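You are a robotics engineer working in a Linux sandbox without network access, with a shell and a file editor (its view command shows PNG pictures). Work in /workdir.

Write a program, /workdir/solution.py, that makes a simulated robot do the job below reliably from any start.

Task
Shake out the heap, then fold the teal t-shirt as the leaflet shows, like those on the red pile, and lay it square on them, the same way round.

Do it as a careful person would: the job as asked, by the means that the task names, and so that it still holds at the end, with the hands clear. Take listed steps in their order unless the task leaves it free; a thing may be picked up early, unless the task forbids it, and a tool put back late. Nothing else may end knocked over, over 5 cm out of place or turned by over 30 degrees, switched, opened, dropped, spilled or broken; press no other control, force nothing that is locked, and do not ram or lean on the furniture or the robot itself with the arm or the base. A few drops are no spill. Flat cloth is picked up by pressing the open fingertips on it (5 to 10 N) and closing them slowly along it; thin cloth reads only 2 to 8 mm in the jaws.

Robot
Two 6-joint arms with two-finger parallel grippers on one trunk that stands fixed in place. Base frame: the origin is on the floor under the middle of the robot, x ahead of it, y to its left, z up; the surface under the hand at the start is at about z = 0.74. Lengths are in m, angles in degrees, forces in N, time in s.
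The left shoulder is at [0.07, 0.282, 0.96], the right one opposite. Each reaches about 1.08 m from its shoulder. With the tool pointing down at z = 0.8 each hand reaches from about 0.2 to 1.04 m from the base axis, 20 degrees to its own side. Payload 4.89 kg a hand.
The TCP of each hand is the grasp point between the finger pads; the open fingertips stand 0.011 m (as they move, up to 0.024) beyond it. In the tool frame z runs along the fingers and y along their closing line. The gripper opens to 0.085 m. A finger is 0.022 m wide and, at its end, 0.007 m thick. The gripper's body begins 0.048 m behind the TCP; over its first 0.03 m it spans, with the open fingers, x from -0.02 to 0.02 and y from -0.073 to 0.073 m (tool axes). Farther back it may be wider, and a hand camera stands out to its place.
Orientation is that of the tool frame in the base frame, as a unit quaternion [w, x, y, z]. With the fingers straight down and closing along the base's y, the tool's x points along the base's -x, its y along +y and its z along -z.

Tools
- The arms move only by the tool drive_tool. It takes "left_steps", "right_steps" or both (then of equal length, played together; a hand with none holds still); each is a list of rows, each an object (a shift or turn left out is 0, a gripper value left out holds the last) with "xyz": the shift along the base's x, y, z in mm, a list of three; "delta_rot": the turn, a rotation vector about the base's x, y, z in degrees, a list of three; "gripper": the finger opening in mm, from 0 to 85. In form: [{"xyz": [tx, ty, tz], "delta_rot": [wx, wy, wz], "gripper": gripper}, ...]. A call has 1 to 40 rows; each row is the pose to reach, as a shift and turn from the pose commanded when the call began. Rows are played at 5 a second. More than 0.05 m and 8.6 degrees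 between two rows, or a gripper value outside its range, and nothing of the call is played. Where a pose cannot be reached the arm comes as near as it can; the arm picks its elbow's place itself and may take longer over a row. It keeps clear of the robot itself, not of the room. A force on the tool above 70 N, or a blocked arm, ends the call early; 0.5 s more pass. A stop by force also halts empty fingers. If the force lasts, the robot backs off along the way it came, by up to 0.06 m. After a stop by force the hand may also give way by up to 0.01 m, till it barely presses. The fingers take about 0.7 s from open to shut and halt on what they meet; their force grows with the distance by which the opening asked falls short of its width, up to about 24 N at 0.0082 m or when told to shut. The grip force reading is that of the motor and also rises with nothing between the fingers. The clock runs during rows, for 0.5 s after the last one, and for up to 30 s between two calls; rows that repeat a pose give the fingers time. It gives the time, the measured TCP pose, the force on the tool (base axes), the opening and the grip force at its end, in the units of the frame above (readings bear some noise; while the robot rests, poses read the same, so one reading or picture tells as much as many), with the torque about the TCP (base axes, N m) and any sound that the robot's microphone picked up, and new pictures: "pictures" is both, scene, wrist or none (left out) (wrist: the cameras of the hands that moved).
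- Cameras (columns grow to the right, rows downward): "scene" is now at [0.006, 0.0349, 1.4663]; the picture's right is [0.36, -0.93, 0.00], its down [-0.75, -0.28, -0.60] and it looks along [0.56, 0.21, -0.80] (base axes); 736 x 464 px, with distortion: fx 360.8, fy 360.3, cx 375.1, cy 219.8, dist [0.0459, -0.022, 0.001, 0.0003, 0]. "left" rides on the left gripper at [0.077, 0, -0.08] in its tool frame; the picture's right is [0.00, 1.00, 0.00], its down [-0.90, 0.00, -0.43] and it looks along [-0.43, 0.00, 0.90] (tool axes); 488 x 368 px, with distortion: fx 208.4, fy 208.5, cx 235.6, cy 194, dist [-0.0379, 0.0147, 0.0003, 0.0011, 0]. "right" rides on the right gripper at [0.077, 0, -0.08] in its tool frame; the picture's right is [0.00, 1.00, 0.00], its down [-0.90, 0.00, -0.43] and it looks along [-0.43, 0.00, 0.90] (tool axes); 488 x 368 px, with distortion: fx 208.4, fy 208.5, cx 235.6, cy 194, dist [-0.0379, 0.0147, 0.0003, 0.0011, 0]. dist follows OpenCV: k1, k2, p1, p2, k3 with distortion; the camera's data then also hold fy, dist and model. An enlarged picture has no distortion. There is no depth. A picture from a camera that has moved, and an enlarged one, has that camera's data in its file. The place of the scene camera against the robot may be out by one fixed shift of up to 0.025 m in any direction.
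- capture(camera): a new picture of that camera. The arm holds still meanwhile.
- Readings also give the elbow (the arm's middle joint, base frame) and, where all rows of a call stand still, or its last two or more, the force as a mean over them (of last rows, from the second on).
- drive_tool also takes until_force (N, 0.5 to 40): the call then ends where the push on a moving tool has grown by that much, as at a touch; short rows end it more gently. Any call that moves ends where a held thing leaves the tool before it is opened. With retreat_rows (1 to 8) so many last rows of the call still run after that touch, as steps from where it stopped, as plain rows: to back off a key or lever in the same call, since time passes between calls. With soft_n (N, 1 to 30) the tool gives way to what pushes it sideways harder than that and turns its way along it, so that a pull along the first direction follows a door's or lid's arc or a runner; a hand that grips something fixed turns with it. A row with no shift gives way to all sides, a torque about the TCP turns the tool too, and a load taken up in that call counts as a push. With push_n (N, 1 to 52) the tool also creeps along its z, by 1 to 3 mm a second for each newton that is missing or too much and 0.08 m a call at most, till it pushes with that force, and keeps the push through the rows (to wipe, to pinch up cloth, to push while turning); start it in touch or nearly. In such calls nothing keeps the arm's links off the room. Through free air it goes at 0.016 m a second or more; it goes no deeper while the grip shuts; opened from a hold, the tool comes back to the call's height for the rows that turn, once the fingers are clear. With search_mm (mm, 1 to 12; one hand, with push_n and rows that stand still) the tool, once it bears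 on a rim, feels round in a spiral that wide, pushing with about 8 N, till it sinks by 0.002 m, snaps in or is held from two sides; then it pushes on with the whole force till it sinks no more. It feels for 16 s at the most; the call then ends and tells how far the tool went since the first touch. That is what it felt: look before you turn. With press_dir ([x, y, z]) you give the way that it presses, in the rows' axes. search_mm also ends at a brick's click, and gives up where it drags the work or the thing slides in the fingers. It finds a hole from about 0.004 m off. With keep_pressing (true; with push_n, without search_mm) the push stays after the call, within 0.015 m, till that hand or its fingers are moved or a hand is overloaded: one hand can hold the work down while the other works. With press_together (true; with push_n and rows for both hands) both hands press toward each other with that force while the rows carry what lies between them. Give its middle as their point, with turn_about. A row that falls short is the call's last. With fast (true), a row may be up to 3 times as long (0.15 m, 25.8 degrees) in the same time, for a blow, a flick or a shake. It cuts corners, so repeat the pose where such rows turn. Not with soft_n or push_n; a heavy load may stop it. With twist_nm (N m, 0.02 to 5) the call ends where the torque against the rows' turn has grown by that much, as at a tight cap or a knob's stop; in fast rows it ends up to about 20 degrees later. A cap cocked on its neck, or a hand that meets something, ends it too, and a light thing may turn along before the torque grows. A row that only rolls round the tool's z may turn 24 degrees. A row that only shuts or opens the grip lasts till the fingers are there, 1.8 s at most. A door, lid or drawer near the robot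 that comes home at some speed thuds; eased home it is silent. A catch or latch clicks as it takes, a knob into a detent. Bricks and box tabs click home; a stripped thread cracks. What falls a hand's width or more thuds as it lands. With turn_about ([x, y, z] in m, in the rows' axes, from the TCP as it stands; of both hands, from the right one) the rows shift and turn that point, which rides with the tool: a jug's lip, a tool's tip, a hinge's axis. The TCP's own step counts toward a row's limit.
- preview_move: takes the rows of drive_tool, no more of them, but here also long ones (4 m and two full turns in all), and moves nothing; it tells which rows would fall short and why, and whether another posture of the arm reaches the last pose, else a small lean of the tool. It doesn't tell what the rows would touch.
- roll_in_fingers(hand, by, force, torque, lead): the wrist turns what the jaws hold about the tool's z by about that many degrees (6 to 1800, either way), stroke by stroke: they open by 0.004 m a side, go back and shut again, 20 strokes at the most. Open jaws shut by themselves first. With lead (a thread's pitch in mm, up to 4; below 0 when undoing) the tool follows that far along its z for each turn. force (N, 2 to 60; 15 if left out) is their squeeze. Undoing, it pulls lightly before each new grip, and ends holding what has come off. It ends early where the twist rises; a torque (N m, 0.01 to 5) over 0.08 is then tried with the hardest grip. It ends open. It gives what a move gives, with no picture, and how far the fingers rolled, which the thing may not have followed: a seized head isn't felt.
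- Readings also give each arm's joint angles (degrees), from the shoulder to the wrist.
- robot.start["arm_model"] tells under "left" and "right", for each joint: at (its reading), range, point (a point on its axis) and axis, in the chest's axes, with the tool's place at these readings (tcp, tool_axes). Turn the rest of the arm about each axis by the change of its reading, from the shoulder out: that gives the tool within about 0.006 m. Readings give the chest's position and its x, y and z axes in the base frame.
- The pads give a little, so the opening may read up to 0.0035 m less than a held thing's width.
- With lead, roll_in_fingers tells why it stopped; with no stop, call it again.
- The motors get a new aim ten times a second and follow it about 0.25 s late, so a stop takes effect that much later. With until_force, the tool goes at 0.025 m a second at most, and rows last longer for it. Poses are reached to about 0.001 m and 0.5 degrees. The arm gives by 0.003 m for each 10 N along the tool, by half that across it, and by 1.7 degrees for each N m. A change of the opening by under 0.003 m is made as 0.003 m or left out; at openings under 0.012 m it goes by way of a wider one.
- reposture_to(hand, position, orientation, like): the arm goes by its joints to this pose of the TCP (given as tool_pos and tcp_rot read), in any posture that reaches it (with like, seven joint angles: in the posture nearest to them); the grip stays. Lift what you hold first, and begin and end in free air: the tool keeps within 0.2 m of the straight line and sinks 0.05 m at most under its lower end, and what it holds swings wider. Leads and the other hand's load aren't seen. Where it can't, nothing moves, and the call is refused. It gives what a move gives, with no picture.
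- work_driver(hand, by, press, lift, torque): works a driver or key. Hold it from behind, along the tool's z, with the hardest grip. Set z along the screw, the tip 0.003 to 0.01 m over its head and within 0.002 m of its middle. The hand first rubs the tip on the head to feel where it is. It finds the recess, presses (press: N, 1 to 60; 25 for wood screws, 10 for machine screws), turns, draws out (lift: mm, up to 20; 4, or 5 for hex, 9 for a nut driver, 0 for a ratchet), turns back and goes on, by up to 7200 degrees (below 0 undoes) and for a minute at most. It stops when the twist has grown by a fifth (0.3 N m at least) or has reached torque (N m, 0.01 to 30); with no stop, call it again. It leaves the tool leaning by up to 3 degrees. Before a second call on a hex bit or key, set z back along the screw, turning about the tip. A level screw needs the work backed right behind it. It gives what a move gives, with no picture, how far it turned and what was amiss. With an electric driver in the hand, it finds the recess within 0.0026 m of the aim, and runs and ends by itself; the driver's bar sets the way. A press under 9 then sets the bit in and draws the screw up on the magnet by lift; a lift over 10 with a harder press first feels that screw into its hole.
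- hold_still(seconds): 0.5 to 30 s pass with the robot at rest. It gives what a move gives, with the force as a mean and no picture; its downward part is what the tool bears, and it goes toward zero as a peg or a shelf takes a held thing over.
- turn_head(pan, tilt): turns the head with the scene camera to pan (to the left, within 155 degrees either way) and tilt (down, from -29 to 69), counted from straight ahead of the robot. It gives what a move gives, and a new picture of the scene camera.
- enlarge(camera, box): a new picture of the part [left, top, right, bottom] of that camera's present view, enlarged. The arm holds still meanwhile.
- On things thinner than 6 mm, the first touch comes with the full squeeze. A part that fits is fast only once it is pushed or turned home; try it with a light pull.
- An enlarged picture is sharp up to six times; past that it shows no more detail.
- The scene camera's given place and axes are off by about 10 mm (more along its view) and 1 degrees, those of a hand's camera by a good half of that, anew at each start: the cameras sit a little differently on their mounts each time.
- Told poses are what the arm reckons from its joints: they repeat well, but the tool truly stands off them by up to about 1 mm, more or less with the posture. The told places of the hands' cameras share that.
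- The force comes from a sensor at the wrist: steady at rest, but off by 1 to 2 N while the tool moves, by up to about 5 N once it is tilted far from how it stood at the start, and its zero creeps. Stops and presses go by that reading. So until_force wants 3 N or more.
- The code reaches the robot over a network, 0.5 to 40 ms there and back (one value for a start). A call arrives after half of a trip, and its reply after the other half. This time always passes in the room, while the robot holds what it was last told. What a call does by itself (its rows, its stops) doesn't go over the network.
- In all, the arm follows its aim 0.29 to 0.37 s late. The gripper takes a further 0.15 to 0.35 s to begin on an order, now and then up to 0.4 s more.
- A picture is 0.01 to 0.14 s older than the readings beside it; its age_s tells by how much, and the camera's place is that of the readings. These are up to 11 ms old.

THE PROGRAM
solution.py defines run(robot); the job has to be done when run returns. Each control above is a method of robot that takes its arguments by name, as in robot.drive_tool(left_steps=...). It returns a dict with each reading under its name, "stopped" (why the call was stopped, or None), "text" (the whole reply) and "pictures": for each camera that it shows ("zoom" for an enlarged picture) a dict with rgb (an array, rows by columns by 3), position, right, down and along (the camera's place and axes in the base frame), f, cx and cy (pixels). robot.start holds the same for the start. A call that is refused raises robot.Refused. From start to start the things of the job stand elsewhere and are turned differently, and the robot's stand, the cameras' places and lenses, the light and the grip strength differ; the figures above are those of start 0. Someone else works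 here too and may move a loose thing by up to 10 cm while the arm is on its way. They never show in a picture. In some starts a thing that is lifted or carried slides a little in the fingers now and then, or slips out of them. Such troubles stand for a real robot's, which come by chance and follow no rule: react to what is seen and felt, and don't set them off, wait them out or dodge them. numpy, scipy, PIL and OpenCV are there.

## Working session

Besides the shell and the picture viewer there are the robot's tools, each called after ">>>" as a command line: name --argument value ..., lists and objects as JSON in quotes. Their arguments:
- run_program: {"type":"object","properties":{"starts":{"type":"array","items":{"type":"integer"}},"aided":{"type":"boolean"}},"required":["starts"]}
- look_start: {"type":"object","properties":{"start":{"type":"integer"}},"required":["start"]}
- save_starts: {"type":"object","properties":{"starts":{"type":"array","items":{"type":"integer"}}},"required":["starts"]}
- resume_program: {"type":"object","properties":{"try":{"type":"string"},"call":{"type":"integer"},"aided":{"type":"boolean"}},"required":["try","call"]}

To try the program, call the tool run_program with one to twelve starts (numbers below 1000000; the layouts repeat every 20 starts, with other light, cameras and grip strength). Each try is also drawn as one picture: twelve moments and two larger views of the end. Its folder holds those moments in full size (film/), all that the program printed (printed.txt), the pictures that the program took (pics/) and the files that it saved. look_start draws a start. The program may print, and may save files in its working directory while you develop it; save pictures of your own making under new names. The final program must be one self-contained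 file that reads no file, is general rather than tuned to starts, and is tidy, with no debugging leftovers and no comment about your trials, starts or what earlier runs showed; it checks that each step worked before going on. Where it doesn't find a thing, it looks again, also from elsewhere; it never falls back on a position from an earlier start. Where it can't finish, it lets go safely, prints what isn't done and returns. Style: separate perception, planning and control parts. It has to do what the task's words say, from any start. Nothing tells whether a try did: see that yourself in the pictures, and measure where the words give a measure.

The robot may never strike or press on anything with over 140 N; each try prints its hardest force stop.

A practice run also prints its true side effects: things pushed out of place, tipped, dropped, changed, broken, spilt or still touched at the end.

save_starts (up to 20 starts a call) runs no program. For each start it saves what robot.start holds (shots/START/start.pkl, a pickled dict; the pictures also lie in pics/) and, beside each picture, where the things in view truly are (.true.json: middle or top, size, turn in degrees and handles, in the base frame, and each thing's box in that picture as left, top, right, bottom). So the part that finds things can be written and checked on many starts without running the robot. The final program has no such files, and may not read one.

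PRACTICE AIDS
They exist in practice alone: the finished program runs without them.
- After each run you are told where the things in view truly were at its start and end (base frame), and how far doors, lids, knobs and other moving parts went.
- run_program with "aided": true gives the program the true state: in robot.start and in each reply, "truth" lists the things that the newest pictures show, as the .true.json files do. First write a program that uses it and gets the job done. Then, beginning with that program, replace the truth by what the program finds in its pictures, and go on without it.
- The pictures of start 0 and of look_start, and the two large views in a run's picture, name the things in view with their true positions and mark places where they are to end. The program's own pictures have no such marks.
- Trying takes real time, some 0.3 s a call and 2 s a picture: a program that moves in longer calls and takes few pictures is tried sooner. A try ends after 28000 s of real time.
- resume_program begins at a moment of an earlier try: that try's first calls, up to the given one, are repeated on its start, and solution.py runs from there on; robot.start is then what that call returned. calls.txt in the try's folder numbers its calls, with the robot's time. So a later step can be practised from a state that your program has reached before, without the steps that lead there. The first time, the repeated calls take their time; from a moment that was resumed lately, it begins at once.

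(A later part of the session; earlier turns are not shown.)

```bash
cd /workdir && cat src/a_head.py src/b_camera.py src/c_perceive.py
```

```text
"""Shake out a teal t-shirt, fold it as the leaflet shows and lay it on the red pile."""
import itertools
import math
from dataclasses import dataclass, replace
from functools import cached_property

import cv2
import numpy as np
from scipy import ndimage, optimize, spatial
from scipy.spatial.transform import Rotation

HANDS = ("left", "right")
TABLE_Z = 0.74
TIP = 0.024  # from the TCP to the ends of nearly shut fingers
UP = np.array([0.0, 0.0, 1.0])


class Trouble(Exception):
    """The job cannot go on; the text says why."""


class Spoiled(Trouble):
    """A step went wrong in a way that starting afresh can mend."""


# ---------------------------------------------------------------- geometry

def unit(v):
    v = np.asarray(v, float)
    return v / np.linalg.norm(v)


def azimuth(v):
    return math.degrees(math.atan2(v[1], v[0]))


def heading(angle):
    return np.array([math.cos(math.radians(angle)), math.sin(math.radians(angle))])


def left_of(v):
    return np.array([-v[1], v[0]])


def wrap(angle, centre=0.0, period=360.0):
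    return (angle - centre + period / 2) % period - period / 2 + centre


def at_height(xy, z):
    return np.array([xy[0], xy[1], z], float)


def middle_of(points):
    return (points.min(0) + points.max(0)) / 2


def outside(outline, xy):
    """How far a point lies outside an outline; below zero within it."""
    if len(outline) < 3:
        return math.inf
    return -cv2.pointPolygonTest(outline.astype(np.float32), (float(xy[0]), float(xy[1])), True)


def attitude(yaw=0.0, lean=0.0, toward=0.0):
    """Fingers down, turned by yaw, then the wrist leant by `lean` toward an azimuth."""
    tilt = Rotation.from_rotvec(math.radians(lean) * at_height(left_of(heading(toward)), 0))
    return tilt * Rotation.from_euler("z", yaw, degrees=True) * Rotation.from_quat([0, 1, 0, 0])


@dataclass(frozen=True)
class Frame:
    """A place and a heading on the table; u runs along the heading and v to its left."""
    origin: np.ndarray
    angle: float

    def turn(self, uv):
        u = heading(self.angle)
        return np.asarray(uv, float) @ np.array([u, left_of(u)])

    def turn_back(self, xy):
        u = heading(self.angle)
        return np.asarray(xy, float) @ np.array([u, left_of(u)]).T

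    def world(self, uv):
        return self.origin + self.turn(uv)

    def local(self, xy):
        return self.turn_back(np.asarray(xy, float)[..., :2] - self.origin)


def mean_frame(frames):
    return Frame(np.mean([f.origin for f in frames], 0), azimuth(sum(heading(f.angle) for f in frames)))


@dataclass(frozen=True)
class Pose:
    """Where the fingertips are and how the tool stands; `grip` is an opening in mm or None."""
    tip: np.ndarray
    rot: Rotation
    grip: float = None

    @property
    def tcp(self):
        return self.tip - self.rot.apply([0, 0, TIP])

    def moved(self, shift, grip=None):
        return Pose(self.tip + np.asarray(shift, float), self.rot, grip)


# ---------------------------------------------------------------- perception: cameras

class View:
    """One picture with its camera, set right by a mount error (shift and rotation vector)."""

    def __init__(self, picture, error=np.zeros(6)):
        self.picture = picture
        self.rgb = picture["rgb"]
        self.position = np.asarray(picture["position"], float) + error[:3]
        axes = np.array([picture[key] for key in ("right", "down", "along")], float)
        self.axes = Rotation.from_rotvec(error[3:]).apply(axes)
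        self.focal = np.array([picture["f"], picture.get("fy", picture["f"])], float)
        self.centre = np.array([picture["cx"], picture["cy"]], float)
        self.dist = np.asarray(picture.get("dist", np.zeros(5)), float)

    def project(self, points):
        d = (np.asarray(points, float) - self.position) @ self.axes.T
        depth = np.maximum(d[..., 2], 1e-3)
        x, y = np.clip(d[..., 0] / depth, -1.6, 1.6), np.clip(d[..., 1] / depth, -1.6, 1.6)
        k1, k2, p1, p2, k3 = self.dist
        r2 = x * x + y * y
        gain = 1 + r2 * (k1 + r2 * (k2 + r2 * k3))
        bent = np.stack([x * gain + 2 * p1 * x * y + p2 * (r2 + 2 * x * x),
                         y * gain + p1 * (r2 + 2 * y * y) + 2 * p2 * x * y], -1)
        return self.centre + self.focal * bent

    def rays(self, pixels):
        flat = ((np.asarray(pixels, float) - self.centre) / self.focal).reshape(-1, 1, 2)
        flat = cv2.undistortPoints(flat, np.eye(3), self.dist)[:, 0]
        return np.c_[flat, np.ones(len(flat))] @ self.axes

    def on_plane(self, pixels, z):
        rays = self.rays(pixels)
        return (self.position + rays * ((z - self.position[2]) / rays[:, 2:]))[:, :2]

    def sample(self, image, grid, height):
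        """What an image of this view holds at a grid of points at a height over the table."""
        pixels = self.project(np.dstack([grid, np.full(grid.shape[:2], TABLE_Z + height)])).astype(np.float32)
        return cv2.remap(image.astype(np.float32), pixels[..., 0], pixels[..., 1], cv2.INTER_LINEAR,
                         borderMode=cv2.BORDER_REPLICATE)

    def box_around(self, points):
        pixels = self.project(points)
        size = np.array(self.rgb.shape[1::-1]) - 1
        low = np.clip(pixels.min(0), 0, size - 24)
        high = np.clip(pixels.max(0), low + 24, size)
        return [int(v) for v in (*low, *high)]


def fingertip_corners(pose):
    """The corners of the end of two shut fingers."""
    return pose.tip + pose.rot.apply([[x, y, z] for x in (-0.011, 0.011)
                                      for y in (-0.0065, 0.0065) for z in (-0.008, 0)])


def tip_marks(pixels, along):
    """How far an outline reaches along a direction, and its middle across it."""
    across = pixels @ left_of(along)
    return np.array([(pixels @ along).max(), (across.min() + across.max()) / 2])


def find_fingertip(view, pose):
    """The direction of the shut black fingers in a picture and their tip's marks, or None."""
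    tip, back = view.project([pose.tip, pose.tip - pose.rot.apply([0, 0, 0.01])])
    along, per_cm = unit(tip - back), np.linalg.norm(tip - back)
    rgb = cv2.GaussianBlur(view.rgb, (0, 0), 1.0).astype(float)
    bright, chroma = rgb.max(2), np.ptp(rgb, axis=2)
    dark = (bright < 0.58 * np.percentile(bright, 70)) & (chroma < 0.32 * bright + 6)
    dark = ndimage.binary_opening(ndimage.binary_closing(dark, iterations=2), iterations=2)
    labels, count = ndimage.label(dark)
    if not count:
        return None
    pixels = np.argwhere(labels == 1 + np.argmax(np.bincount(labels.ravel())[1:]))[:, ::-1].astype(float)
    pixels = pixels[np.linalg.norm(pixels - tip, axis=1) < 7 * per_cm]
    if len(pixels) < per_cm ** 2:
        return None
    depth = (pixels @ along).max() - pixels @ along
    end = pixels[depth < np.ptp(view.project(fingertip_corners(pose)) @ along)]
    width = np.ptp(end @ left_of(along))
    expected = np.ptp(view.project(fingertip_corners(pose)) @ left_of(along))
    return (along, tip_marks(end, along)) if 0.7 < width / expected < 1.35 else None


def fit_mount_error(sightings):
    """The camera error that explains (picture, pose, direction, marks) of fingertips."""
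    def misses(error, chosen):
        out = []
        for picture, pose, along, marks in chosen:
            view = View(picture, error)
            per_mm = view.focal[0] * 0.001 / np.linalg.norm(pose.tip - view.position)
            out.append((tip_marks(view.project(fingertip_corners(pose)), along) - marks) / per_mm)
        return np.ravel(out)

    def solve(chosen):
        return optimize.least_squares(
            lambda error: np.r_[error[:3] / 0.02, error[3:] / math.radians(1.0), misses(error, chosen)],
            np.zeros(6), x_scale=0.01)

    best = solve(sightings)
    while len(sightings) > 3 and np.abs(misses(best.x, sightings)).max() > 1.5:
        subsets = [sightings[:k] + sightings[k + 1:] for k in range(len(sightings))]
        best, sightings = min(((solve(subset), subset) for subset in subsets), key=lambda found: found[0].cost)
    return best.x


# ---------------------------------------------------------------- perception: things on the table

# The t-shirt's pattern: u from the hem to the collar, v to the left.
HALF_PATTERN = {"hem": (0.0, 0.166), "armpit": (0.259, 0.166), "cuff": (0.247, 0.207),
                "tip": (0.335, 0.26), "shoulder": (0.41, 0.135), "neck": (0.448, 0.055),
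                "nape": (0.433, 0.025)}
FOLD_V = 0.089  # half the width of the folded shirt
PACKET_SIZE = (0.218, 0.183)  # the length and width of a folded shirt on the pile
FLAT_TOP, PACKET_TOP, PILE_HEIGHT = 0.003, 0.02, 0.042  # heights over the table
LEAFLET_DEPTH, LEAFLET_HEIGHT = 0.14, 0.265  # from its front foot to its ridge
# The wall behind the table and the shelf on it, with a margin: (before the table's far edge, height).
WALL_PROFILE = [(0.04, TABLE_Z), (0.04, 1.39), (0.23, 1.47), (0.23, 1.9)]


def pattern(folded=()):
    """The outline's corners by (name, side), with the sides in `folded` (+1 left, -1 right) turned in."""
    def half(side):
        points = dict(HALF_PATTERN)
        if side in folded:
            points = {"hem": (0.0, FOLD_V), "armpit": (0.259, FOLD_V), "shoulder": (0.43, FOLD_V),
                      "neck": points["neck"], "nape": points["nape"]}
        return [((name, side), np.array([u, side * v])) for name, (u, v) in points.items()]

    return dict(half(-1) + half(1)[::-1])


def resample(polygon, step=0.003):
    ring = np.vstack([polygon, polygon[:1]])
    run = np.r_[0, np.cumsum(np.linalg.norm(np.diff(ring, axis=0), axis=1))]
    at = np.arange(0, run[-1], step)
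    return np.c_[np.interp(at, run, ring[:, 0]), np.interp(at, run, ring[:, 1])]


def area_of(polygon):
    return cv2.contourArea(np.asarray(polygon, np.float32))


def smooth_rgb(view):
    return [channel.astype(float) for channel in cv2.split(cv2.GaussianBlur(view.rgb, (0, 0), 0.8))]


def teal_mask(view):
    r, g, b = smooth_rgb(view)
    bluish = (g > 1.12 * r + 3) & (b > 0.95 * r) & (b < 1.25 * g)
    if not bluish.any():
        return bluish
    return bluish & (b < 1.13 * np.percentile(b[bluish] / g[bluish], 40) * g + 2)


def red_mask(view):
    r, g, b = smooth_rgb(view)
    return (r > 1.6 * g + 4) & (b > 0.62 * g) & (r > 1.5 * b)


def blobs(view, mask, z, least_area):
    """The outlines of a mask's patches on the level plane z, largest first."""
    mask = ndimage.binary_opening(mask, iterations=1)
    contours = cv2.findContours(mask.astype(np.uint8), cv2.RETR_EXTERNAL, cv2.CHAIN_APPROX_NONE)[0]
    outlines = [view.on_plane(c[:, 0], z) for c in contours
                if len(c) > 20 and (view.rays(c[:, 0])[:, 2] < -0.15).all()]
    outlines = sorted((o for o in outlines if area_of(o) > least_area), key=area_of, reverse=True)
    return [resample(o) for o in outlines]


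def print_share(view):
    """The share of the largest teal patch in a picture that is white print."""
    labels, count = ndimage.label(ndimage.binary_opening(teal_mask(view)))
    if not count:
        return 0.0
    patch = ndimage.binary_fill_holes(labels == 1 + np.argmax(np.bincount(labels.ravel())[1:]))
    inside = ndimage.binary_erosion(patch, iterations=6)
    if not inside.any():
        return 0.0
    r, g, b = smooth_rgb(view)
    dimmest = np.minimum(np.minimum(r, g), b)
    white = inside & (dimmest > 1.8 * np.median(dimmest[inside]) + 12) & (dimmest > 0.62 * np.maximum(r, g))
    return white.sum() / inside.sum()


class TopView:
    """A picture redrawn on a grid over the plane of the table."""
    step = 0.004
    xs, ys = np.arange(0.08, 1.2, step), np.arange(-1.0, 0.9, step)

    def __init__(self, view):
        self.grid = np.stack(np.meshgrid(self.xs, self.ys, indexing="ij"), -1)
        top = view.sample(cv2.GaussianBlur(view.rgb, (0, 0), 0.7), self.grid, 0.0) + 4
        r, g, b = np.moveaxis(top, 2, 0)
        self.colour = np.dstack([np.log(top.mean(2)), 3 * np.log(r / b), 5 * np.log(r / g)])
        self.cloth = ndimage.binary_dilation((g > 1.05 * r) & (g > 0.9 * b) | (r > 1.6 * g), iterations=5)

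    def edge(self, axis, along, search):
        """The first long straight step in colour on a search along x (axis 0) or y (axis 1)."""
        values, others = (self.xs, self.ys) if axis == 0 else (self.ys, self.xs)
        change = np.linalg.norm(np.roll(self.colour, 2, axis) - np.roll(self.colour, -2, axis), axis=2)
        change = np.ma.masked_array(change, self.cloth).swapaxes(0, axis)
        profile = np.ma.median(change[:, slice(*np.searchsorted(others, along))], axis=1).filled(0)
        order = np.arange(*np.searchsorted(values, sorted(search)))[::1 if search[0] < search[1] else -1]
        first = np.argmax(profile[order] > 0.5 * min(profile[order].max(), 0.7))
        return values[order[first + np.argmax(profile[order[first:first + 3]])]]


@dataclass
class Table:
    near: float
    far: float
    left: float
    width: float = 1.2

    def margin(self, xy):
        """How far points lie inside the table's edges."""
        x, y = np.asarray(xy, float)[..., 0], np.asarray(xy, float)[..., 1]
        return np.min([x - self.near, self.far - x, self.left - y, y - self.left + self.width], axis=0)


def find_table(view):
    top = TopView(view)
    near = top.edge(0, (-0.3, 0.3), (0.5, 0.1))
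    far = top.edge(0, (0.0, 0.35), (near + 0.45, 1.18))
    return Table(near, far, top.edge(1, (near + 0.1, far - 0.05), (0.3, 0.88)))


def find_leaflet(view, table):
    """The outline of the part of the table that the pale leaflet covers or hides."""
    top = TopView(view)
    x, y = top.grid[..., 0], top.grid[..., 1]
    searched = (table.margin(top.grid) > 0.02) & (x > table.near + 0.2) & (y > -0.6)
    wood = np.median(top.colour[searched & ~top.cloth, 1])
    pale = searched & (top.colour[..., 1] < wood - 0.5) & (top.colour[..., 2] > -0.4)
    labels, count = ndimage.label(ndimage.binary_opening(pale, iterations=2))
    sizes = np.bincount(labels[x > table.near + 0.45], minlength=count + 1)[1:]
    if not count or sizes.max() * top.step ** 2 < 0.01:
        return np.zeros((0, 2))
    points = top.grid[labels == 1 + np.argmax(sizes)]
    return resample(points[spatial.ConvexHull(points).vertices], 0.01)


@dataclass
class Scene:
    """The table, and the outlines of what stands on it besides the shirt."""
    table: Table
    leaflet: np.ndarray
    pile: np.ndarray

    @cached_property
    def leaflet_face(self):
        """Points on the leaflet's front, which leans back from its foot."""
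        if len(self.leaflet) < 3:
            return np.array([[self.table.far + 1, 0, 0]])
        left, right = (self.leaflet[np.argmin(self.leaflet @ [1, slant])] for slant in (-0.5, 0.5))
        slope = at_height(LEAFLET_DEPTH * left_of(unit(right - left)), LEAFLET_HEIGHT)
        return np.array([at_height(foot, TABLE_Z) + share * slope
                         for foot in np.linspace(left, right, 22) for share in np.linspace(0, 1, 12)])

    @cached_property
    def obstacles(self):
        """Points on what stands higher than the pile: the leaflet, the wall and its shelf."""
        profile = np.vstack([np.linspace(a, b, 16) for a, b in zip(WALL_PROFILE, WALL_PROFILE[1:])])
        wall = [(self.table.far - before, y, z) for before, z in profile for y in np.arange(-0.9, 0.9, 0.04)]
        return np.vstack([self.leaflet_face, wall])

    def left_of_things(self, pile_gap, leaflet_gap):
        """The y from which on the table is free by these gaps."""
        return max(self.pile[:, 1].max() + pile_gap, self.leaflet[:, 1].max(initial=-1.0) + leaflet_gap)


def find_pile(view, table):
    found = [o for o in blobs(view, red_mask(view), TABLE_Z + 0.02, 0.001) if table.margin(o.mean(0)) > 0.02]
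    return found[0] if found else None


def find_shirt(view, scene, z):
    """The outline of the largest teal patch on the table that is not printed on the leaflet, or None."""
    found = [o for o in blobs(view, teal_mask(view), z, 0.004)
             if scene.table.margin(o.mean(0)) > -0.02 and outside(scene.leaflet, o.mean(0)) > 0]
    return found[0] if found else None


@dataclass
class Fit:
    """The pattern laid over an outline: as a whole (frame) and corner by corner."""
    outline: np.ndarray
    frame: Frame
    corners: dict
    misfit: float  # the gap between outline and rigid pattern that 97 % of the body stays under
    tucked: list   # the sides, not yet folded in, whose sleeve does not lie spread out

    def half_width(self, side):
        """How far the body's edge lies from the middle line, below the sleeve."""
        u, v = self.frame.local(self.outline).T
        return np.median(side * v[(u > 0.05) & (u < 0.2) & (side * v > 0)])

    def ends(self):
        """Where along the shirt the middle of its hem and the points of its collar lie."""
        u, v = self.frame.local(self.outline).T
        return np.median(u[(u < 0.1) & (np.abs(v) < 0.04)]), u.max()


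def rigid_fit(source, target):
    a, b = source - source.mean(0), target - target.mean(0)
    angle = math.degrees(math.atan2((a[:, 0] * b[:, 1] - a[:, 1] * b[:, 0]).sum(), (a * b).sum()))
    return Frame(target.mean(0) - Frame(np.zeros(2), angle).world(source.mean(0)), angle)


def fit_pattern(outline, folded, angles):
    """Fits the pattern with these sides folded to an outline, trying each of the given headings."""
    shape = pattern(folded)
    corners = np.array(list(shape.values()))
    model = resample(corners)
    model_tree, outline_tree = spatial.cKDTree(model), spatial.cKDTree(outline)
    best = None
    for angle in angles:
        frame = Frame(outline.mean(0) - Frame(np.zeros(2), angle).world(model.mean(0)), angle)
        for _ in range(25):
            gap_out, to_model = model_tree.query(frame.local(outline))
            gap_in, to_outline = outline_tree.query(frame.world(model))
            gaps = np.r_[gap_out, gap_in]
            close = gaps < max(0.004, 3 * np.median(gaps))
            frame = rigid_fit(np.vstack([model[to_model], model])[close],
                              np.vstack([outline, outline[to_outline]])[close])
        score = np.minimum(gaps, 0.03).mean()
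        if best is None or score < best[0]:
            best = (score, frame, gaps)
    _, frame, gaps = best
    u, v = np.vstack([frame.local(outline), model]).T
    sleeves = (u > 0.2) & (np.abs(v) > 0.14) & ~np.isin(np.sign(v), folded)
    bent = bend_to_outline(frame.world(corners), outline)
    tucked = [side for side in (1, -1) if gaps[sleeves & (side * v > 0)].max(initial=0) > 0.03]
    return Fit(outline, frame, dict(zip(shape, bent)), np.percentile(gaps[~sleeves], 97), tucked)


def bend_to_outline(rigid, outline):
    """Lets a polygon's corners give way until its sides lie on the outline."""
    count = len(rigid)
    following = (np.arange(count) + 1) % count
    sides = np.kron(np.eye(count)[following] - np.eye(count), np.eye(2))
    corners, rows = rigid, np.arange(len(outline))
    for reach in (0.03, 0.02, 0.012, 0.008, 0.008):
        edges = corners[following] - corners
        share = np.clip(((outline[:, None] - corners) * edges).sum(2) / (edges ** 2).sum(1), 0, 1)
        gaps = np.linalg.norm(corners + share[..., None] * edges - outline[:, None], axis=2)
        k = gaps.argmin(1)
        normals = edges[k][:, ::-1] * [1, -1] / np.linalg.norm(edges[k], axis=1)[:, None]
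        weight = (gaps[rows, k] < reach)[:, None]
        data = np.zeros((len(outline), count, 2))
        data[rows, k] = normals * (1 - share[rows, k])[:, None]
        data[rows, following[k]] = normals * share[rows, k][:, None]
        matrix = np.vstack([data.reshape(len(outline), -1) * weight, 0.3 * sides, 0.02 * np.eye(2 * count)])
        wanted = np.r_[(normals * outline * weight).sum(1), 0.3 * sides @ rigid.ravel(), 0.02 * rigid.ravel()]
        corners = np.linalg.lstsq(matrix, wanted, rcond=None)[0].reshape(-1, 2)
    return corners


def find_hem(outline):
    """The frame of a hem that lies free, with both side seams square to it, or None."""
    polygon = cv2.approxPolyDP(outline.astype(np.float32), 0.014, True)[:, 0].astype(float)
    for start, end in zip(polygon, np.roll(polygon, -1, axis=0)):
        if not 0.2 < np.linalg.norm(end - start) < 0.37:
            continue
        middle = (start + end) / 2
        inward = left_of(end - start) * np.sign(left_of(end - start) @ (outline.mean(0) - middle))
        frame = Frame(middle, azimuth(inward))
        u, v = frame.local(outline).T
        along = (np.abs(u) < 0.03) & (np.abs(v) < 0.1)
        slope, offset = np.polyfit(v[along], u[along], 1)
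        frame = Frame(frame.world([offset, 0]), frame.angle - math.degrees(math.atan(slope)))
        u, v = frame.local(outline).T
        seams = [v[(u > 0.045) & (u < 0.14) & (side * v > 0)] for side in (1, -1)]
        if u.min() < -0.025 or min(map(len, seams)) < 20 or max(map(np.std, seams)) > 0.008:
            continue
        left, right = map(np.median, seams)
        if abs(left - right - 2 * HALF_PATTERN["hem"][1]) < 0.035:
            return Frame(frame.world([0, (left + right) / 2]), frame.angle)
    return None


def is_stitched(view, outline):
    """For each point of an outline, whether a faint line runs just inside it, as a hem's stitches do."""
    edge = ndimage.gaussian_filter1d(outline, 3, axis=0, mode="wrap")
    along = np.roll(edge, -3, axis=0) - np.roll(edge, 3, axis=0)
    inward = along[:, ::-1] * [-1, 1] / np.linalg.norm(along, axis=1)[:, None]
    inward *= np.sign(cv2.contourArea(edge.astype(np.float32), True))
    points = edge[:, None] + np.arange(0.004, 0.025, 0.001)[:, None] * inward[:, None]
    green = view.sample(view.rgb[..., 1], points, FLAT_TOP) + 1
    green = ndimage.gaussian_filter(green, (2.5, 0.7), mode=("wrap", "nearest"))
    contrast = (np.minimum(green[:, :-8], green[:, 8:]) / green[:, 4:-4] - 1).max(1)
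    return (contrast > 0.022) & (contrast < 0.1)


def find_hem_corner(view, outline):
    """A large square corner with stitches along one side, as a frame that heads along those, or None."""
    stitched = is_stitched(view, outline)
    bulge = np.linalg.norm(2 * outline - np.roll(outline, 20, axis=0) - np.roll(outline, -20, axis=0), axis=1)
    best = (0.3, None)
    for k in np.flatnonzero(bulge == ndimage.maximum_filter1d(bulge, 41, mode="wrap")):
        arms = [(k + way * np.arange(8, 48)) % len(outline) for way in (-1, 1)]
        sides = np.array([outline[arm[-1]] - outline[arm[0]] for arm in arms])
        lengths = np.linalg.norm(sides, axis=1)
        square = abs(sides[0] @ sides[1]) < 0.5 * lengths.prod()
        if lengths.min() < 0.1 or not square or outside(outline, outline[k] + 0.2 * sides.sum(0)) > 0:
            continue
        seen = [stitched[arm[:28]].mean() for arm in arms]
        if np.ptp(seen) > best[0]:
            best = (np.ptp(seen), Frame(outline[k], azimuth(sides[np.argmax(seen)])))
    return best[1]


@dataclass
class Box:
    """A folded shirt's rectangle; its frame lies in the middle and heads for the collar."""
    frame: Frame
    length: float
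    width: float

    def beyond(self, points):
        """How far the farthest of some points lies outside the rectangle."""
        return (np.abs(self.frame.local(points)) - [self.length / 2, self.width / 2]).max()

    def corners(self):
        return self.frame.world(np.array([[1, 1], [1, -1], [-1, -1], [-1, 1]]) * [self.length / 2, self.width / 2])


def fit_box(outline, angle):
    """The rectangle whose sides lie on an outline's, with a heading near the given one."""
    def sides_at(trial):
        frame = Frame(outline.mean(0), trial)
        uv = frame.local(outline)
        off, half = uv - middle_of(uv), np.ptp(uv, axis=0) / 2
        middle = np.abs(off) < 0.7 * half
        groups = [uv[middle[:, 1] & (off[:, 0] < 0), 0], uv[middle[:, 0] & (off[:, 1] < 0), 1],
                  uv[middle[:, 0] & (off[:, 1] > 0), 1]]
        if min(len(g) for g in groups) < 3:
            return math.inf, frame, (*uv.min(0), *uv.max(0)[::-1])
        rough = sum(np.abs(g - np.median(g)).sum() for g in groups) / sum(len(g) for g in groups)
        return rough, frame, (*(np.median(g) for g in groups), np.percentile(uv[:, 0], 98))

    _, frame, (back, right, left, front) = min((sides_at(angle + d) for d in np.arange(-25, 25.1, 0.5)),
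                                               key=lambda found: found[0])
    middle = frame.world([(back + front) / 2, (right + left) / 2])
    return Box(Frame(middle, frame.angle), front - back, left - right)


def collar_heading(outline):
    """Of a folded shirt's four sides, the collar's is the one that is scalloped."""
    angle = cv2.minAreaRect(outline.astype(np.float32))[2]

    def scallop(trial):
        uv = Frame(outline.mean(0), trial).local(outline)
        uv = uv - middle_of(uv)
        front = uv[uv[:, 0] > 0]
        return front[:, 0].max() - np.median(front[np.abs(front[:, 1]) < 0.025, 0]) + 0.2 * np.ptp(uv[:, 0])

    return wrap(max((angle + 90 * k for k in range(4)), key=scallop))


def collar_points(outline, frame):
    """How far to the left the collar's left and right points lie on a folded shirt with this frame."""
    u, v = frame.local(outline).T
    across = np.arange(-0.1, 0.1, 0.002)
    front = np.array([u[np.abs(v - at) < 0.002].max(initial=0.0) for at in across])
    merit = 1.5 * front - ndimage.grey_opening(front, size=17)
    return np.array([across[np.argmax(merit - (np.abs(side * across - 0.043) > 0.036))] for side in (1, -1)])


def crease_share(view, packet):
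    """The share of a packet's top that lies in dark creases, short of where a flat hem ends."""
    uv = np.stack(np.meshgrid(np.arange(0.025, 0.16, 0.001) - packet.length / 2,
                              np.arange(0.02, packet.width - 0.02, 0.001) - packet.width / 2), -1)
    green = ndimage.gaussian_filter(view.sample(view.rgb[..., 1], packet.frame.world(uv), PACKET_TOP), 1.0)
    return np.mean(green < 0.75 * ndimage.grey_closing(green, size=15))


def hanging_depth(view, left, right):
    """How deep the shirt reaches below two points by which it hangs."""
    labels, count = ndimage.label(ndimage.binary_opening(teal_mask(view), iterations=2))
    if not count:
        return math.inf
    rays = view.rays(np.argwhere(labels == 1 + np.argmax(np.bincount(labels.ravel())[1:]))[::5, ::-1])
    normal = np.cross(left - right, UP)
    points = view.position + rays * ((left - view.position) @ normal / (rays @ normal))[:, None]
    return left[2] - points[:, 2].min()


def flaws(view, outlines, pile):
    """What is amiss with the shirt on the pile, from its outlines in several views and the last of these."""
    boxes = [fit_box(outline, pile.frame.angle) for outline in outlines]
    corners = np.mean([box.corners() for box in boxes], 0)
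    size = np.mean([(box.length, box.width) for box in boxes], 0)
    left, right = np.mean([collar_points(outline, pile.frame) for outline in outlines], 0)
    bare = sum(map(area_of, blobs(view, red_mask(view), TABLE_Z + PILE_HEIGHT, 0.0)))
    checks = {
        "its print does not show": print_share(view) < 0.04,
        "it is off the pile's edges": np.abs(pile.frame.turn_back(corners - pile.corners())).max() > 0.022 or bare > 0.001,
        "its size is not the pile's": np.abs(size - PACKET_SIZE).max() > 0.022,
        "a part sticks out": np.mean([box.beyond(outline) for box, outline in zip(boxes, outlines)]) > 0.013,
        "its collar is not open in the middle": abs(left + right) / 2 > 0.012 or left - right < 0.07,
    }
    return [flaw for flaw, found in checks.items() if found]
```

```bash
cd /workdir && cat src/d_plan.py
```

```text
# ---------------------------------------------------------------- planning: what the arms can do

SIDE = {"left": 1, "right": -1}
ARM_BASE = {hand: np.array([0.06, 0.42 * side]) for hand, side in SIDE.items()}
SHOULDER_Z = 0.96
HAND_CAMERA = np.array([0.077, 0.0, -0.08])  # in the tool frame
LEAST_STRETCH, FULL_STRETCH = 0.156, 0.806
ARM_CLEARANCE = 0.072  # from the middle of the wrist's links to an obstacle
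HOVER = 0.08
REST = {hand: Pose(np.array([0.55, 0.29 * side, 1.2]), attitude()) for hand, side in SIDE.items()}
ASIDE = {hand: Pose(np.array([0.35, 0.7 * side, 1.2]), attitude()) for hand, side in SIDE.items()}
SHOW_FINGERS = [((0.62, 0.36, 0.91), (0.38, -0.30, 0.91)), ((0.38, 0.34, 0.91), (0.36, -0.08, 0.91)),
                ((0.56, 0.34, 1.12), (0.60, 0.05, 0.91))]


def other(hand):
    return HANDS[1 - HANDS.index(hand)]


def over(xy, height):
    return at_height(xy, TABLE_Z + height)


def together(steps):
    """Turns a list of {hand: pose} into one way for each hand."""
    return {hand: [step[hand] for step in steps] for hand in steps[0]}


def wrist_links(hand, pose):
    """The middles of an arm's last links, from the fourth joint on, and the heading of its plane."""
    along = pose.rot.apply([0, 0, 1])
    wrist = pose.tcp - 0.242 * along
    reach = wrist[:2] - ARM_BASE[hand]
    out = heading(azimuth(reach) + SIDE[hand] * math.degrees(math.asin(min(1.0, 0.134 / np.hypot(*reach)))))
    fourth = wrist - 0.1 * unit(np.cross(along, at_height(left_of(out), 0)))
    aside = SIDE[hand] * at_height(left_of(out), 0)
    return np.array([fourth, fourth + 0.09 * aside, fourth + 0.15 * aside, wrist, pose.tcp - 0.12 * along]), out


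def stretch(hand, pose):
    """How far an arm has to stretch between its second and fourth joints for a pose."""
    links, out = wrist_links(hand, pose)
    return math.hypot((links[0, :2] - ARM_BASE[hand]) @ out, links[0, 2] - SHOULDER_Z)


def clearance(hand, pose, obstacle):
    return spatial.distance.cdist(wrist_links(hand, pose)[0], obstacle).min(initial=math.inf)


def within_reach(hand, pose, obstacle):
    """The same fingertips, with the wrist leant as little as the arm's reach and the room for it take."""
    directions = (azimuth(ARM_BASE[hand] - pose.tip[:2]), 180, 135, 90)
    for lean, toward in itertools.product(range(0, 61, 2), directions):
        leant = replace(pose, rot=attitude(0, lean, toward) * attitude().inv() * pose.rot)
        if stretch(hand, leant) < FULL_STRETCH and clearance(hand, leant, obstacle) > ARM_CLEARANCE:
            return leant
    raise Spoiled("a place was out of reach")


def way_to_rest(hand, pose, rest):
    """Up and away, unwinding the wrist the way it was wound."""
    yaw = wrap(azimuth(pose.rot.apply([-1, 0, 0])), azimuth(pose.tip[:2] - ARM_BASE[hand]))
    between = at_height(0.7 * pose.tip + 0.3 * rest.tip, max(1.03, pose.tip[2]))
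    return [Pose(between, attitude(yaw / 2)), rest]


def showing_pose(hand, spot, eye):
    """Shut fingers at a spot, turned so that the head camera sees their tips from the side."""
    ray = spot - eye
    steep = math.degrees(math.atan2(np.hypot(*ray[:2]), -ray[2]))
    return Pose(spot, attitude(azimuth(ray) - 90 * SIDE[hand], max(0.0, 60 - steep), azimuth(ray)), 0)


def viewing_pose(spot, yaw):
    """The hand camera right above a spot and looking down on it."""
    rot = attitude(yaw, 14, yaw)
    return Pose(at_height(spot, 1.13) - rot.apply(HAND_CAMERA - TIP * UP), rot, 85)


@dataclass
class Grasp:
    """A pinch at the cloth's edge: a point of the edge, the way out of the cloth, and the jaws."""
    edge: np.ndarray
    outward: np.ndarray
    about: float = 0.0  # of the two yaws that shut the jaws along `outward`, the one nearer to this
    width: float = 0.030
    rim: float = 0.006  # cloth left under the outer fingertip

    @property
    def yaw(self):
        return wrap(azimuth(self.outward) - 90, self.about, 180)

    @property
    def spot(self):
        return self.edge - self.outward * (self.rim + self.width / 2)

    @property
    def held(self):
        """The point of the cloth that comes under the inner fingertip."""
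        return self.edge - self.outward * (self.rim + self.width)

    def pose(self, height):
        return Pose(over(self.spot, height), attitude(self.yaw), self.width * 1000)

    def is_free(self, hand, scene, tried):
        """Whether the hand can get at the spot, and has not just failed there."""
        return (LEAST_STRETCH < stretch(hand, self.pose(0)) < FULL_STRETCH and scene.table.margin(self.edge) > 0
                and clearance(hand, self.pose(0), scene.obstacles) > ARM_CLEARANCE - 0.015
                and outside(scene.leaflet, self.spot) > 0.07 and outside(scene.pile, self.spot) > 0.025
                and all(np.linalg.norm(self.spot - spot) > 0.02 for spot in tried))


# ---------------------------------------------------------------- planning: shaking out

SHIRT_LENGTH = HALF_PATTERN["neck"][0]
SHIRT_DIAGONAL = 0.53
HEM_HOLD = 0.14
HEM_DEPTH = SHIRT_LENGTH - 0.02  # how deep the shirt hangs from its hem
DRAG = 0.04
LAY_STROKE = (0.014, 0.01)  # the fingertips' heights at the start and the end of a stroke


def corner_grasp(hand, outline, merit, scene, tried, yaw=0):
    """A pinch at the point of an outline with the most merit that the hand can get at, or None."""
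    for tip in outline[np.argsort(-merit)[:len(outline) // 2]]:
        nearby = outline[np.linalg.norm(outline - tip, axis=1) < 0.04].mean(0)
        if np.linalg.norm(tip - nearby) < 0.002 or outside(outline, nearby) > 0:
            continue
        grasp = Grasp(tip, unit(tip - nearby), azimuth(tip - ARM_BASE[hand]) / 2 - SIDE[hand] * yaw, 0.036, 0.010)
        if grasp.is_free(hand, scene, tried):
            return grasp
    return None


def far_end(hand, outline, point, scene, tried):
    return corner_grasp(hand, outline, np.linalg.norm(outline - point[:2], axis=1), scene, tried)


def two_corners(outline, scene, tried):
    """Pinches at the corner that stands out farthest from the robot and at the end opposite it, or None."""
    aside = outline[:, 1] - middle_of(outline)[1]
    merit = outline[:, 0] + 0.5 * np.abs(aside)
    hand = "left" if aside[np.argmax(merit)] > 0 else "right"
    first = corner_grasp(hand, outline, merit, scene, tried)
    second = first and far_end(other(hand), outline, first.edge, scene, tried)
    if not second or (first.spot - second.spot)[1] * SIDE[hand] < 0.15:
        return None
    return {hand: first, other(hand): second}


def hem_corners(outline, corner, scene, tried):
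    """Pinches at a corner of the hem and at where the hem must end, or None."""
    ends = sorted(corner.world([[0, 0], [2 * HALF_PATTERN["hem"][1] + 0.02, 0]]), key=lambda xy: -xy[1])
    grasps = {hand: corner_grasp(hand, outline, -np.linalg.norm(outline - end, axis=1), scene, tried, 60)
              for hand, end in zip(HANDS, ends)}
    if all(grasps.values()):
        gap = grasps["left"].spot - grasps["right"].spot
        if gap[1] > 0.05 and 0.2 < np.linalg.norm(gap) < 0.34:
            return grasps
    return None


def sleeve_ends(outline, angle, scene, tried):
    """Pinches at the two sides of the chest of a roughly spread shirt with this heading, or None."""
    along = outline @ heading(angle)
    below = along < along.max() - 0.13
    grasps = {hand: corner_grasp(hand, outline, side * outline[:, 1] - below, scene, tried) for hand, side in SIDE.items()}
    return grasps if all(grasps.values()) and grasps["left"].spot[1] - grasps["right"].spot[1] > 0.2 else None


def hem_grasps(hem, apart):
    """Two pinches on a hem, `apart` to either side of its middle, with the hand cameras outward."""
    across = left_of(heading(wrap(hem.angle, 0, 180)))
    return {hand: Grasp(hem.origin + side * apart * across, -heading(hem.angle), -90 * side)
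            for hand, side in SIDE.items()}


def spread_line(scene):
    """The y at which the spread shirt lies clear of the pile and the leaflet."""
    return min(max(scene.left_of_things(0.285, 0.25), 0.05), scene.table.left - 0.28)


def near_end(scene):
    """The x at which the spread shirt begins."""
    return max(scene.table.near + 0.035, 0.29)


def hem_line(scene, onward):
    """The x at which the hem is let go after a lay away from the robot (onward 1) or toward it (-1)."""
    if onward > 0:
        ridge = scene.leaflet_face[np.argmax(scene.leaflet_face @ [0, 1, 1])]
        nearest = max(scene.table.near, 0.2) + HEM_DEPTH + DRAG
        return max(nearest, min(near_end(scene) + HEM_DEPTH, ridge[0] - 0.07))
    base_x, base_y = ARM_BASE["left"]
    clear_of_base = base_x + math.sqrt(max(0.0, 0.27 ** 2 - (base_y - spread_line(scene) - HEM_HOLD) ** 2))
    return max(near_end(scene) + 0.02, clear_of_base + 0.045)


def trail_way(scene):
    """Lifts the shirt by one point, then lays it down in a long trail across the table."""
    x = max(scene.table.near + 0.24, 0.45)
    end = min(max(scene.left_of_things(0.04, -1.0), -0.14) + SHIRT_DIAGONAL + 0.03, scene.table.left - 0.07)
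    return [Pose(over((x, end - back * SHIRT_DIAGONAL), rise * SHIRT_DIAGONAL + 0.03), attitude())
            for back, rise in ((0.96, 1.05), (0.94, 0.9), (0.47, 0.37), (0.0, 0.0))]


def curtain(x, y, height, span, yaw):
    """Both hands side by side, `span` apart; each is turned outward by `yaw`."""
    return {hand: Pose(over((x, y + side * span / 2), height), attitude(-yaw * side)) for hand, side in SIDE.items()}


def lay_steps(start, end, y, depth, span, yaw):
    """Lets cloth that hangs `depth` deep touch down at x = start and draws it out to x = end."""
    return [curtain(start + share * (end - start), y, rise * depth + 0.022, span, yaw)
            for share, rise in ((0.0, 1.02), (0.14, 0.87), (0.55, 0.38), (0.93, 0.02), (1.0, 0.0))]


def hem_lay_ways(x, onward, span, scene):
    """Rests the sleeves on the shirt's back first, so that they come on top when it is laid on its front."""
    y, end = spread_line(scene), hem_line(scene, onward)
    back = [curtain(x + onward * ahead, y, rise * HEM_DEPTH + 0.022, span, 90)
            for ahead, rise in ((0.14, 1.02), (-0.14, 0.4), (-0.16, 0.75))]
    return together(back), together(lay_steps(end - onward * (HEM_DEPTH + DRAG), end, y, HEM_DEPTH, span, 90))


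def stroke_way(start, end, yaw, heights):
    """Shut fingers pass just over the cloth, which lays down whatever stands up."""
    places = [(start, 0.06), (start, heights[0]), (end, heights[1]), (end + 0.01 * unit(end - start), 0.07)]
    return [Pose(over(xy, height), attitude(yaw), 0) for xy, height in places]


def hem_stroke_ways(hem, apart, heights):
    """Strokes outward over a hem that has been let go, which unroll it; its frame heads into the cloth."""
    return {hand: stroke_way(grasp.edge - 0.085 * grasp.outward, grasp.edge + 0.005 * grasp.outward, grasp.yaw, heights)
            for hand, grasp in hem_grasps(hem, apart).items()}


# ---------------------------------------------------------------- planning: folding

HEM_FLAP, COLLAR_PART = 0.205, 0.243  # the shirt's length to either side of the last fold
HEM_APART = 0.074
FOLD_ARC = [(0.15, 0.30, 0.0), (0.35, 0.62, 0.2), (0.5, 0.75, 0.45), (0.7, 0.60, 0.7), (0.88, 0.30, 0.9), (1.0, 0.0, 1.0)]
FOLDING_Y = 0.10  # both hands reach the left side of a shirt that lies no farther left
CUFF_STROKE = (0.018, 0.014)
HEM_STROKES = [(0.033, 0.025), (0.03, 0.021)]


def right_side(angle):
    """The side (+1 its left, -1 its right) that a shirt with this heading has on the robot's right."""
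    return -1 if abs(wrap(angle)) < 90 else 1


def folding_shift(shirt, scene):
    """How to draw the shirt once its right side is folded in, or None.

    That brings the other side into both hands' reach, and unrolls a sleeve that lies tucked under it.
    """
    x, y = shirt.frame.world([SHIRT_LENGTH / 2, 0])
    goal = max(scene.left_of_things(0.13, 0.15), FOLDING_Y - (0.16 if shirt.tucked else 0.04))
    if y < max(goal + 0.02, goal if shirt.tucked else FOLDING_Y):
        return None
    return np.array([min(0.0, near_end(scene) + SHIRT_LENGTH / 2 - x), goal - y])


@dataclass
class Flap:
    """A pinched part of the shirt and the line that it is folded over."""
    grasp: Grasp
    line: Frame  # heads across the fold line, the way the flap goes
    short: float  # what the bend and the pinch take up
    lean: float
    height: float

    def mirrored(self, xy):
        return self.line.world(self.line.local(xy) * [-1, 1])

    @property
    def outward(self):
        return self.mirrored(self.grasp.edge + self.grasp.outward) - self.mirrored(self.grasp.edge)

    @property
    def turn(self):
        return wrap(azimuth(self.outward) - azimuth(self.grasp.outward), 0, 180)

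    def way(self):
        """Over the fold line in an arc; the jaws turn to the mirror image of their line."""
        radius = -self.line.local(self.grasp.held)[0]
        travel = self.line.turn([2 * radius - self.short, 0])
        return [Pose(over(self.grasp.spot + travel * share, rise * radius + self.height * share),
                     attitude(self.grasp.yaw + self.turn * share, self.lean * tilt, azimuth(self.outward)), 0)
                for share, rise, tilt in FOLD_ARC]

    def stroke(self, heights):
        edge = self.mirrored(self.grasp.edge)
        return stroke_way(edge - 0.07 * self.outward, edge + 0.005 * self.outward, self.grasp.yaw + self.turn, heights)


def cuff_grasp(shirt, side):
    """A pinch where the outline crosses the sleeve's middle line."""
    sleeve = Frame(shirt.frame.world([0.34, 0.15 * side]), shirt.frame.angle + 113 * side)
    out, aside = sleeve.local(shirt.outline).T
    k = np.argmin(np.abs(aside) + (out < -0.05))
    along = unit(np.subtract(*shirt.outline.take([k + 8, k - 8], axis=0, mode="wrap")))
    return Grasp(shirt.outline[k], left_of(along) * np.sign(left_of(along) @ heading(sleeve.angle)))


def slack_in(shirt):
    """How much narrower than its pattern the spread shirt lies; the side folds draw that out again."""
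    return max(0.0, 2 * HALF_PATTERN["hem"][1] - shirt.half_width(1) - shirt.half_width(-1))


def side_fold_line(shirt, side, second, slack):
    """The first line is measured from the shirt's middle, the second from the first fold."""
    v = 2 * FOLD_V - shirt.half_width(-side) - 0.45 * slack if second else FOLD_V - 0.25 * slack
    return Frame(shirt.frame.world([0, side * v]), shirt.frame.angle - 90 * side)


def side_flaps(shirt, side, line):
    """The cuff's and the hem corner's flap by hand; the hand on that side takes the farther one."""
    corner = shirt.corners["hem", side] + shirt.frame.turn([0.016, 0])
    sleeve = Flap(cuff_grasp(shirt, side), line, 0.014, 25, 0.02)
    hem = Flap(Grasp(corner, shirt.frame.turn([0, side])), line, 0.006, 15, 0.02)
    own = "left" if shirt.frame.turn([0, side])[1] > 0 else "right"
    sleeve_hand = own if sleeve.grasp.edge[0] > hem.grasp.edge[0] else other(own)
    return {sleeve_hand: sleeve, other(sleeve_hand): hem}


def hem_fold_line(strip):
    return Frame(strip.frame.world([strip.ends()[1] - COLLAR_PART, 0]), strip.frame.angle)


def hem_flaps(strip):
    middle = strip.frame.local((strip.corners["hem", 1] + strip.corners["hem", -1]) / 2)[1]
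    hem = Frame(strip.frame.world([strip.ends()[0], middle]), strip.frame.angle)
    return {hand: Flap(grasp, hem_fold_line(strip), 0.004, 8, 0.026)
            for hand, grasp in hem_grasps(hem, HEM_APART).items()}


def release_way(pose, onward):
    """Strokes on over the tab that was held, so that it falls flat."""
    return [pose.moved(at_height(reach * onward, rise)) for reach, rise in ((0.02, 0.006), (0.045, 0.016), (0.045, 0.06))]


# ---------------------------------------------------------------- planning: turning over

TWIST_LAG, TWIST_BACK = 13.0, 10.0  # how far a packet lags behind the fingers that turn it, and its top twists
SCOOP_LEAN, SCOOP_SKEW, SCOOP_OPENING = 54.0, 15.0, 0.042
SCOOP_INSIDE = (-0.005, -0.001, 0.003, 0.006)  # the lower fingertip's way in under the packet's edge
SCOOP_U = 0.16  # from the packet's folded end
LAY_HEIGHT, LAY_SKEW = 0.02, 10.0  # how the fingers stand over the pile at the end of the lay
LAY_END = 0.11  # from the pile's middle to its folded end
# How far ahead of the pile's folded end the hands begin the lay, and where their wrists lean; the best first.
LAY_CHOICES = list(itertools.product((0.015, 0.025, 0.04, 0.06), (75, 65, 55, 45)))
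BODY_MARGIN = 0.015  # the room that a lay must leave toward the robot's own body
COLLAR_POINTS = np.array([0.047, -0.047])  # to the left of the pile's middle line
SMOOTHING = [(0.078, 1.1), (0.025, 0.6)]  # where along the pile the front is drawn, and by what share
SMOOTHING_HEIGHT = 0.017


def turning_angle(y):
    """The packet's heading at which both wrists are farthest from their limits."""
    return 180.5 + 115 * y


def turning_place(scene):
    """Where the packet has room on both sides, with its collar toward the robot."""
    y = max(scene.left_of_things(0.245, 0.16), 0.03)
    return Frame(np.array([max(0.555, scene.table.near + 0.2), y]), turning_angle(y))


def swing_way(start, goal):
    """Open fingers turn the packet beyond the goal, since it lags, and then back, which untwists its top."""
    turn, shift = wrap(goal.angle - start.angle, 90), goal.origin - start.origin
    beyond, back = (np.clip(turn / 30, -1, 1) * angle for angle in (TWIST_LAG, TWIST_BACK))
    shares = np.linspace(0, 1, 2 + int(max(abs(turn + beyond) / 8, np.linalg.norm(shift) / 0.015)))
    steps = [(share, share * (turn + beyond)) for share in shares] + [(1, turn + beyond - k * back) for k in (0, 0.5, 1, 1)]
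    return [Pose(over(start.origin + share * shift, 0.002), attitude(40 - turn / 2 + yaw), 85) for share, yaw in steps]


def is_placed(packet, scene):
    goal = turning_place(scene)
    return abs(wrap(goal.angle - packet.frame.angle)) < 8 and np.linalg.norm(goal.origin - packet.frame.origin) < 0.025


def side_hold(frame, hand, u, v, height, roll, toward):
    """Fingers that point in from a packet's side and are rolled about themselves: 0 before the turn, 180 after."""
    side = SIDE[hand]
    return Pose(over(frame.world([u, side * v]), height),
                attitude(frame.angle - side * (180 - roll), SCOOP_LEAN, frame.angle + side * toward), 0)


@dataclass
class Scoop:
    """A grip on a packet's side by its faces: the lower finger slides under it along the table."""
    packet: Box
    hand: str

    @property
    def frame(self):
        """Lies on the folded end and heads away from the collar."""
        return Frame(self.packet.frame.world([-self.packet.length / 2, 0]), wrap(self.packet.frame.angle - 180))

    def pose(self, inside, height, opening=SCOOP_OPENING):
        """The pose with the lower fingertip `inside` the edge and `height` over the table."""
        side, middle = SIDE[self.hand], self.packet.frame
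        skew = SCOOP_SKEW + side * wrap(turning_angle(middle.origin[1]) - middle.angle)
        edge = side_hold(self.frame, self.hand, -SCOOP_U, self.packet.width / 2, height, skew, 90 + skew)
        inward = at_height(-heading(self.frame.angle + side * (90 + skew)), 0)
        up = inward * math.cos(math.radians(SCOOP_LEAN)) + UP * math.sin(math.radians(SCOOP_LEAN))
        shorter = edge.rot.apply([0, 0, 0.013 * (opening / 0.085) ** 2.2])
        return edge.moved(inward * inside + up * (opening / 2 + 0.007) + shorter, opening * 1000)

    def approach(self):
        angle, side = self.frame.angle, SIDE[self.hand]
        halfway = attitude(angle - 90 * side, SCOOP_LEAN / 2, angle + 90 * side)
        return [replace(self.pose(-0.03, 0.16), rot=halfway), self.pose(-0.015, 0.06)]

    def way_in(self, floor):
        return [self.pose(inside, floor) for inside in SCOOP_INSIDE]


@dataclass
class Hold:
    """The packet between both hands: half their distance, and how deep it hangs from them."""
    half: float
    depth: float

    def poses(self, frame, u, height, roll, toward):
        return {hand: side_hold(frame, hand, u, self.half, height, roll, toward) for hand in HANDS}

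    def lift(self, frame):
        """Raises the collar end until the packet hangs."""
        d, skew = self.depth + 0.01, SCOOP_SKEW
        steps = [(-0.88 * d, 0.38 * d, skew + 15, 90 + 0.8 * skew), (-0.66 * d, 0.75 * d, skew + 35, 90 + 0.5 * skew),
                 (-0.46 * d, 1.05 * d, 70, 90), (-0.46 * d, d + PILE_HEIGHT + 0.05, 90, 90)]
        return together([self.poses(frame, *step) for step in steps])

    def touching(self, frame, ahead, toward, above=0.0):
        """The folded end hangs down on the pile's."""
        return self.poses(frame, ahead - LAY_END, PILE_HEIGHT + self.depth - 0.005 + above, 185, toward)

    def carry_and_lay(self, pile, ahead, toward):
        """The way to over the pile, and the way on which the packet rolls down toward the pile's collar."""
        beside = Frame(pile.origin + [0.12, 0.16], pile.angle)
        end = self.depth - LAY_END
        steps = [(ahead + 0.027 - LAY_END, PILE_HEIGHT + self.depth - 0.025, 180, toward + 3),
                 (end - 0.022, PILE_HEIGHT + LAY_HEIGHT + 0.025, 180 - LAY_SKEW, 90 - LAY_SKEW),
                 (end, PILE_HEIGHT + LAY_HEIGHT, 180 - LAY_SKEW, 90 - LAY_SKEW)]
        return (together([self.touching(frame, ahead, toward, 0.02) for frame in (beside, pile)]),
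                together([self.touching(pile, ahead, toward), *(self.poses(pile, *step) for step in steps)]))


def smoothing_ways(pile, points):
    """Fingertips on the shoulders, then on the chest, draw the front so that the collar's points come to their places."""
    ways = {hand: [] for hand in HANDS}
    for hand, point, goal in zip(HANDS, points, COLLAR_POINTS):
        start, travel = np.clip(SIDE[hand] * point + 0.015, 0.04, 0.07), np.clip(SIDE[hand] * (goal - point), -0.025, 0.025)
        for u, share in SMOOTHING:
            end = start + share * travel
            ways[hand] += [side_hold(pile.frame, hand, u, v, PILE_HEIGHT + SMOOTHING_HEIGHT + rise, 180, 90)
                           for v, rise in ((start, 0.045), (start, 0), (start, 0), (end, 0), (end, 0), (end, 0.045))]
    return ways
```

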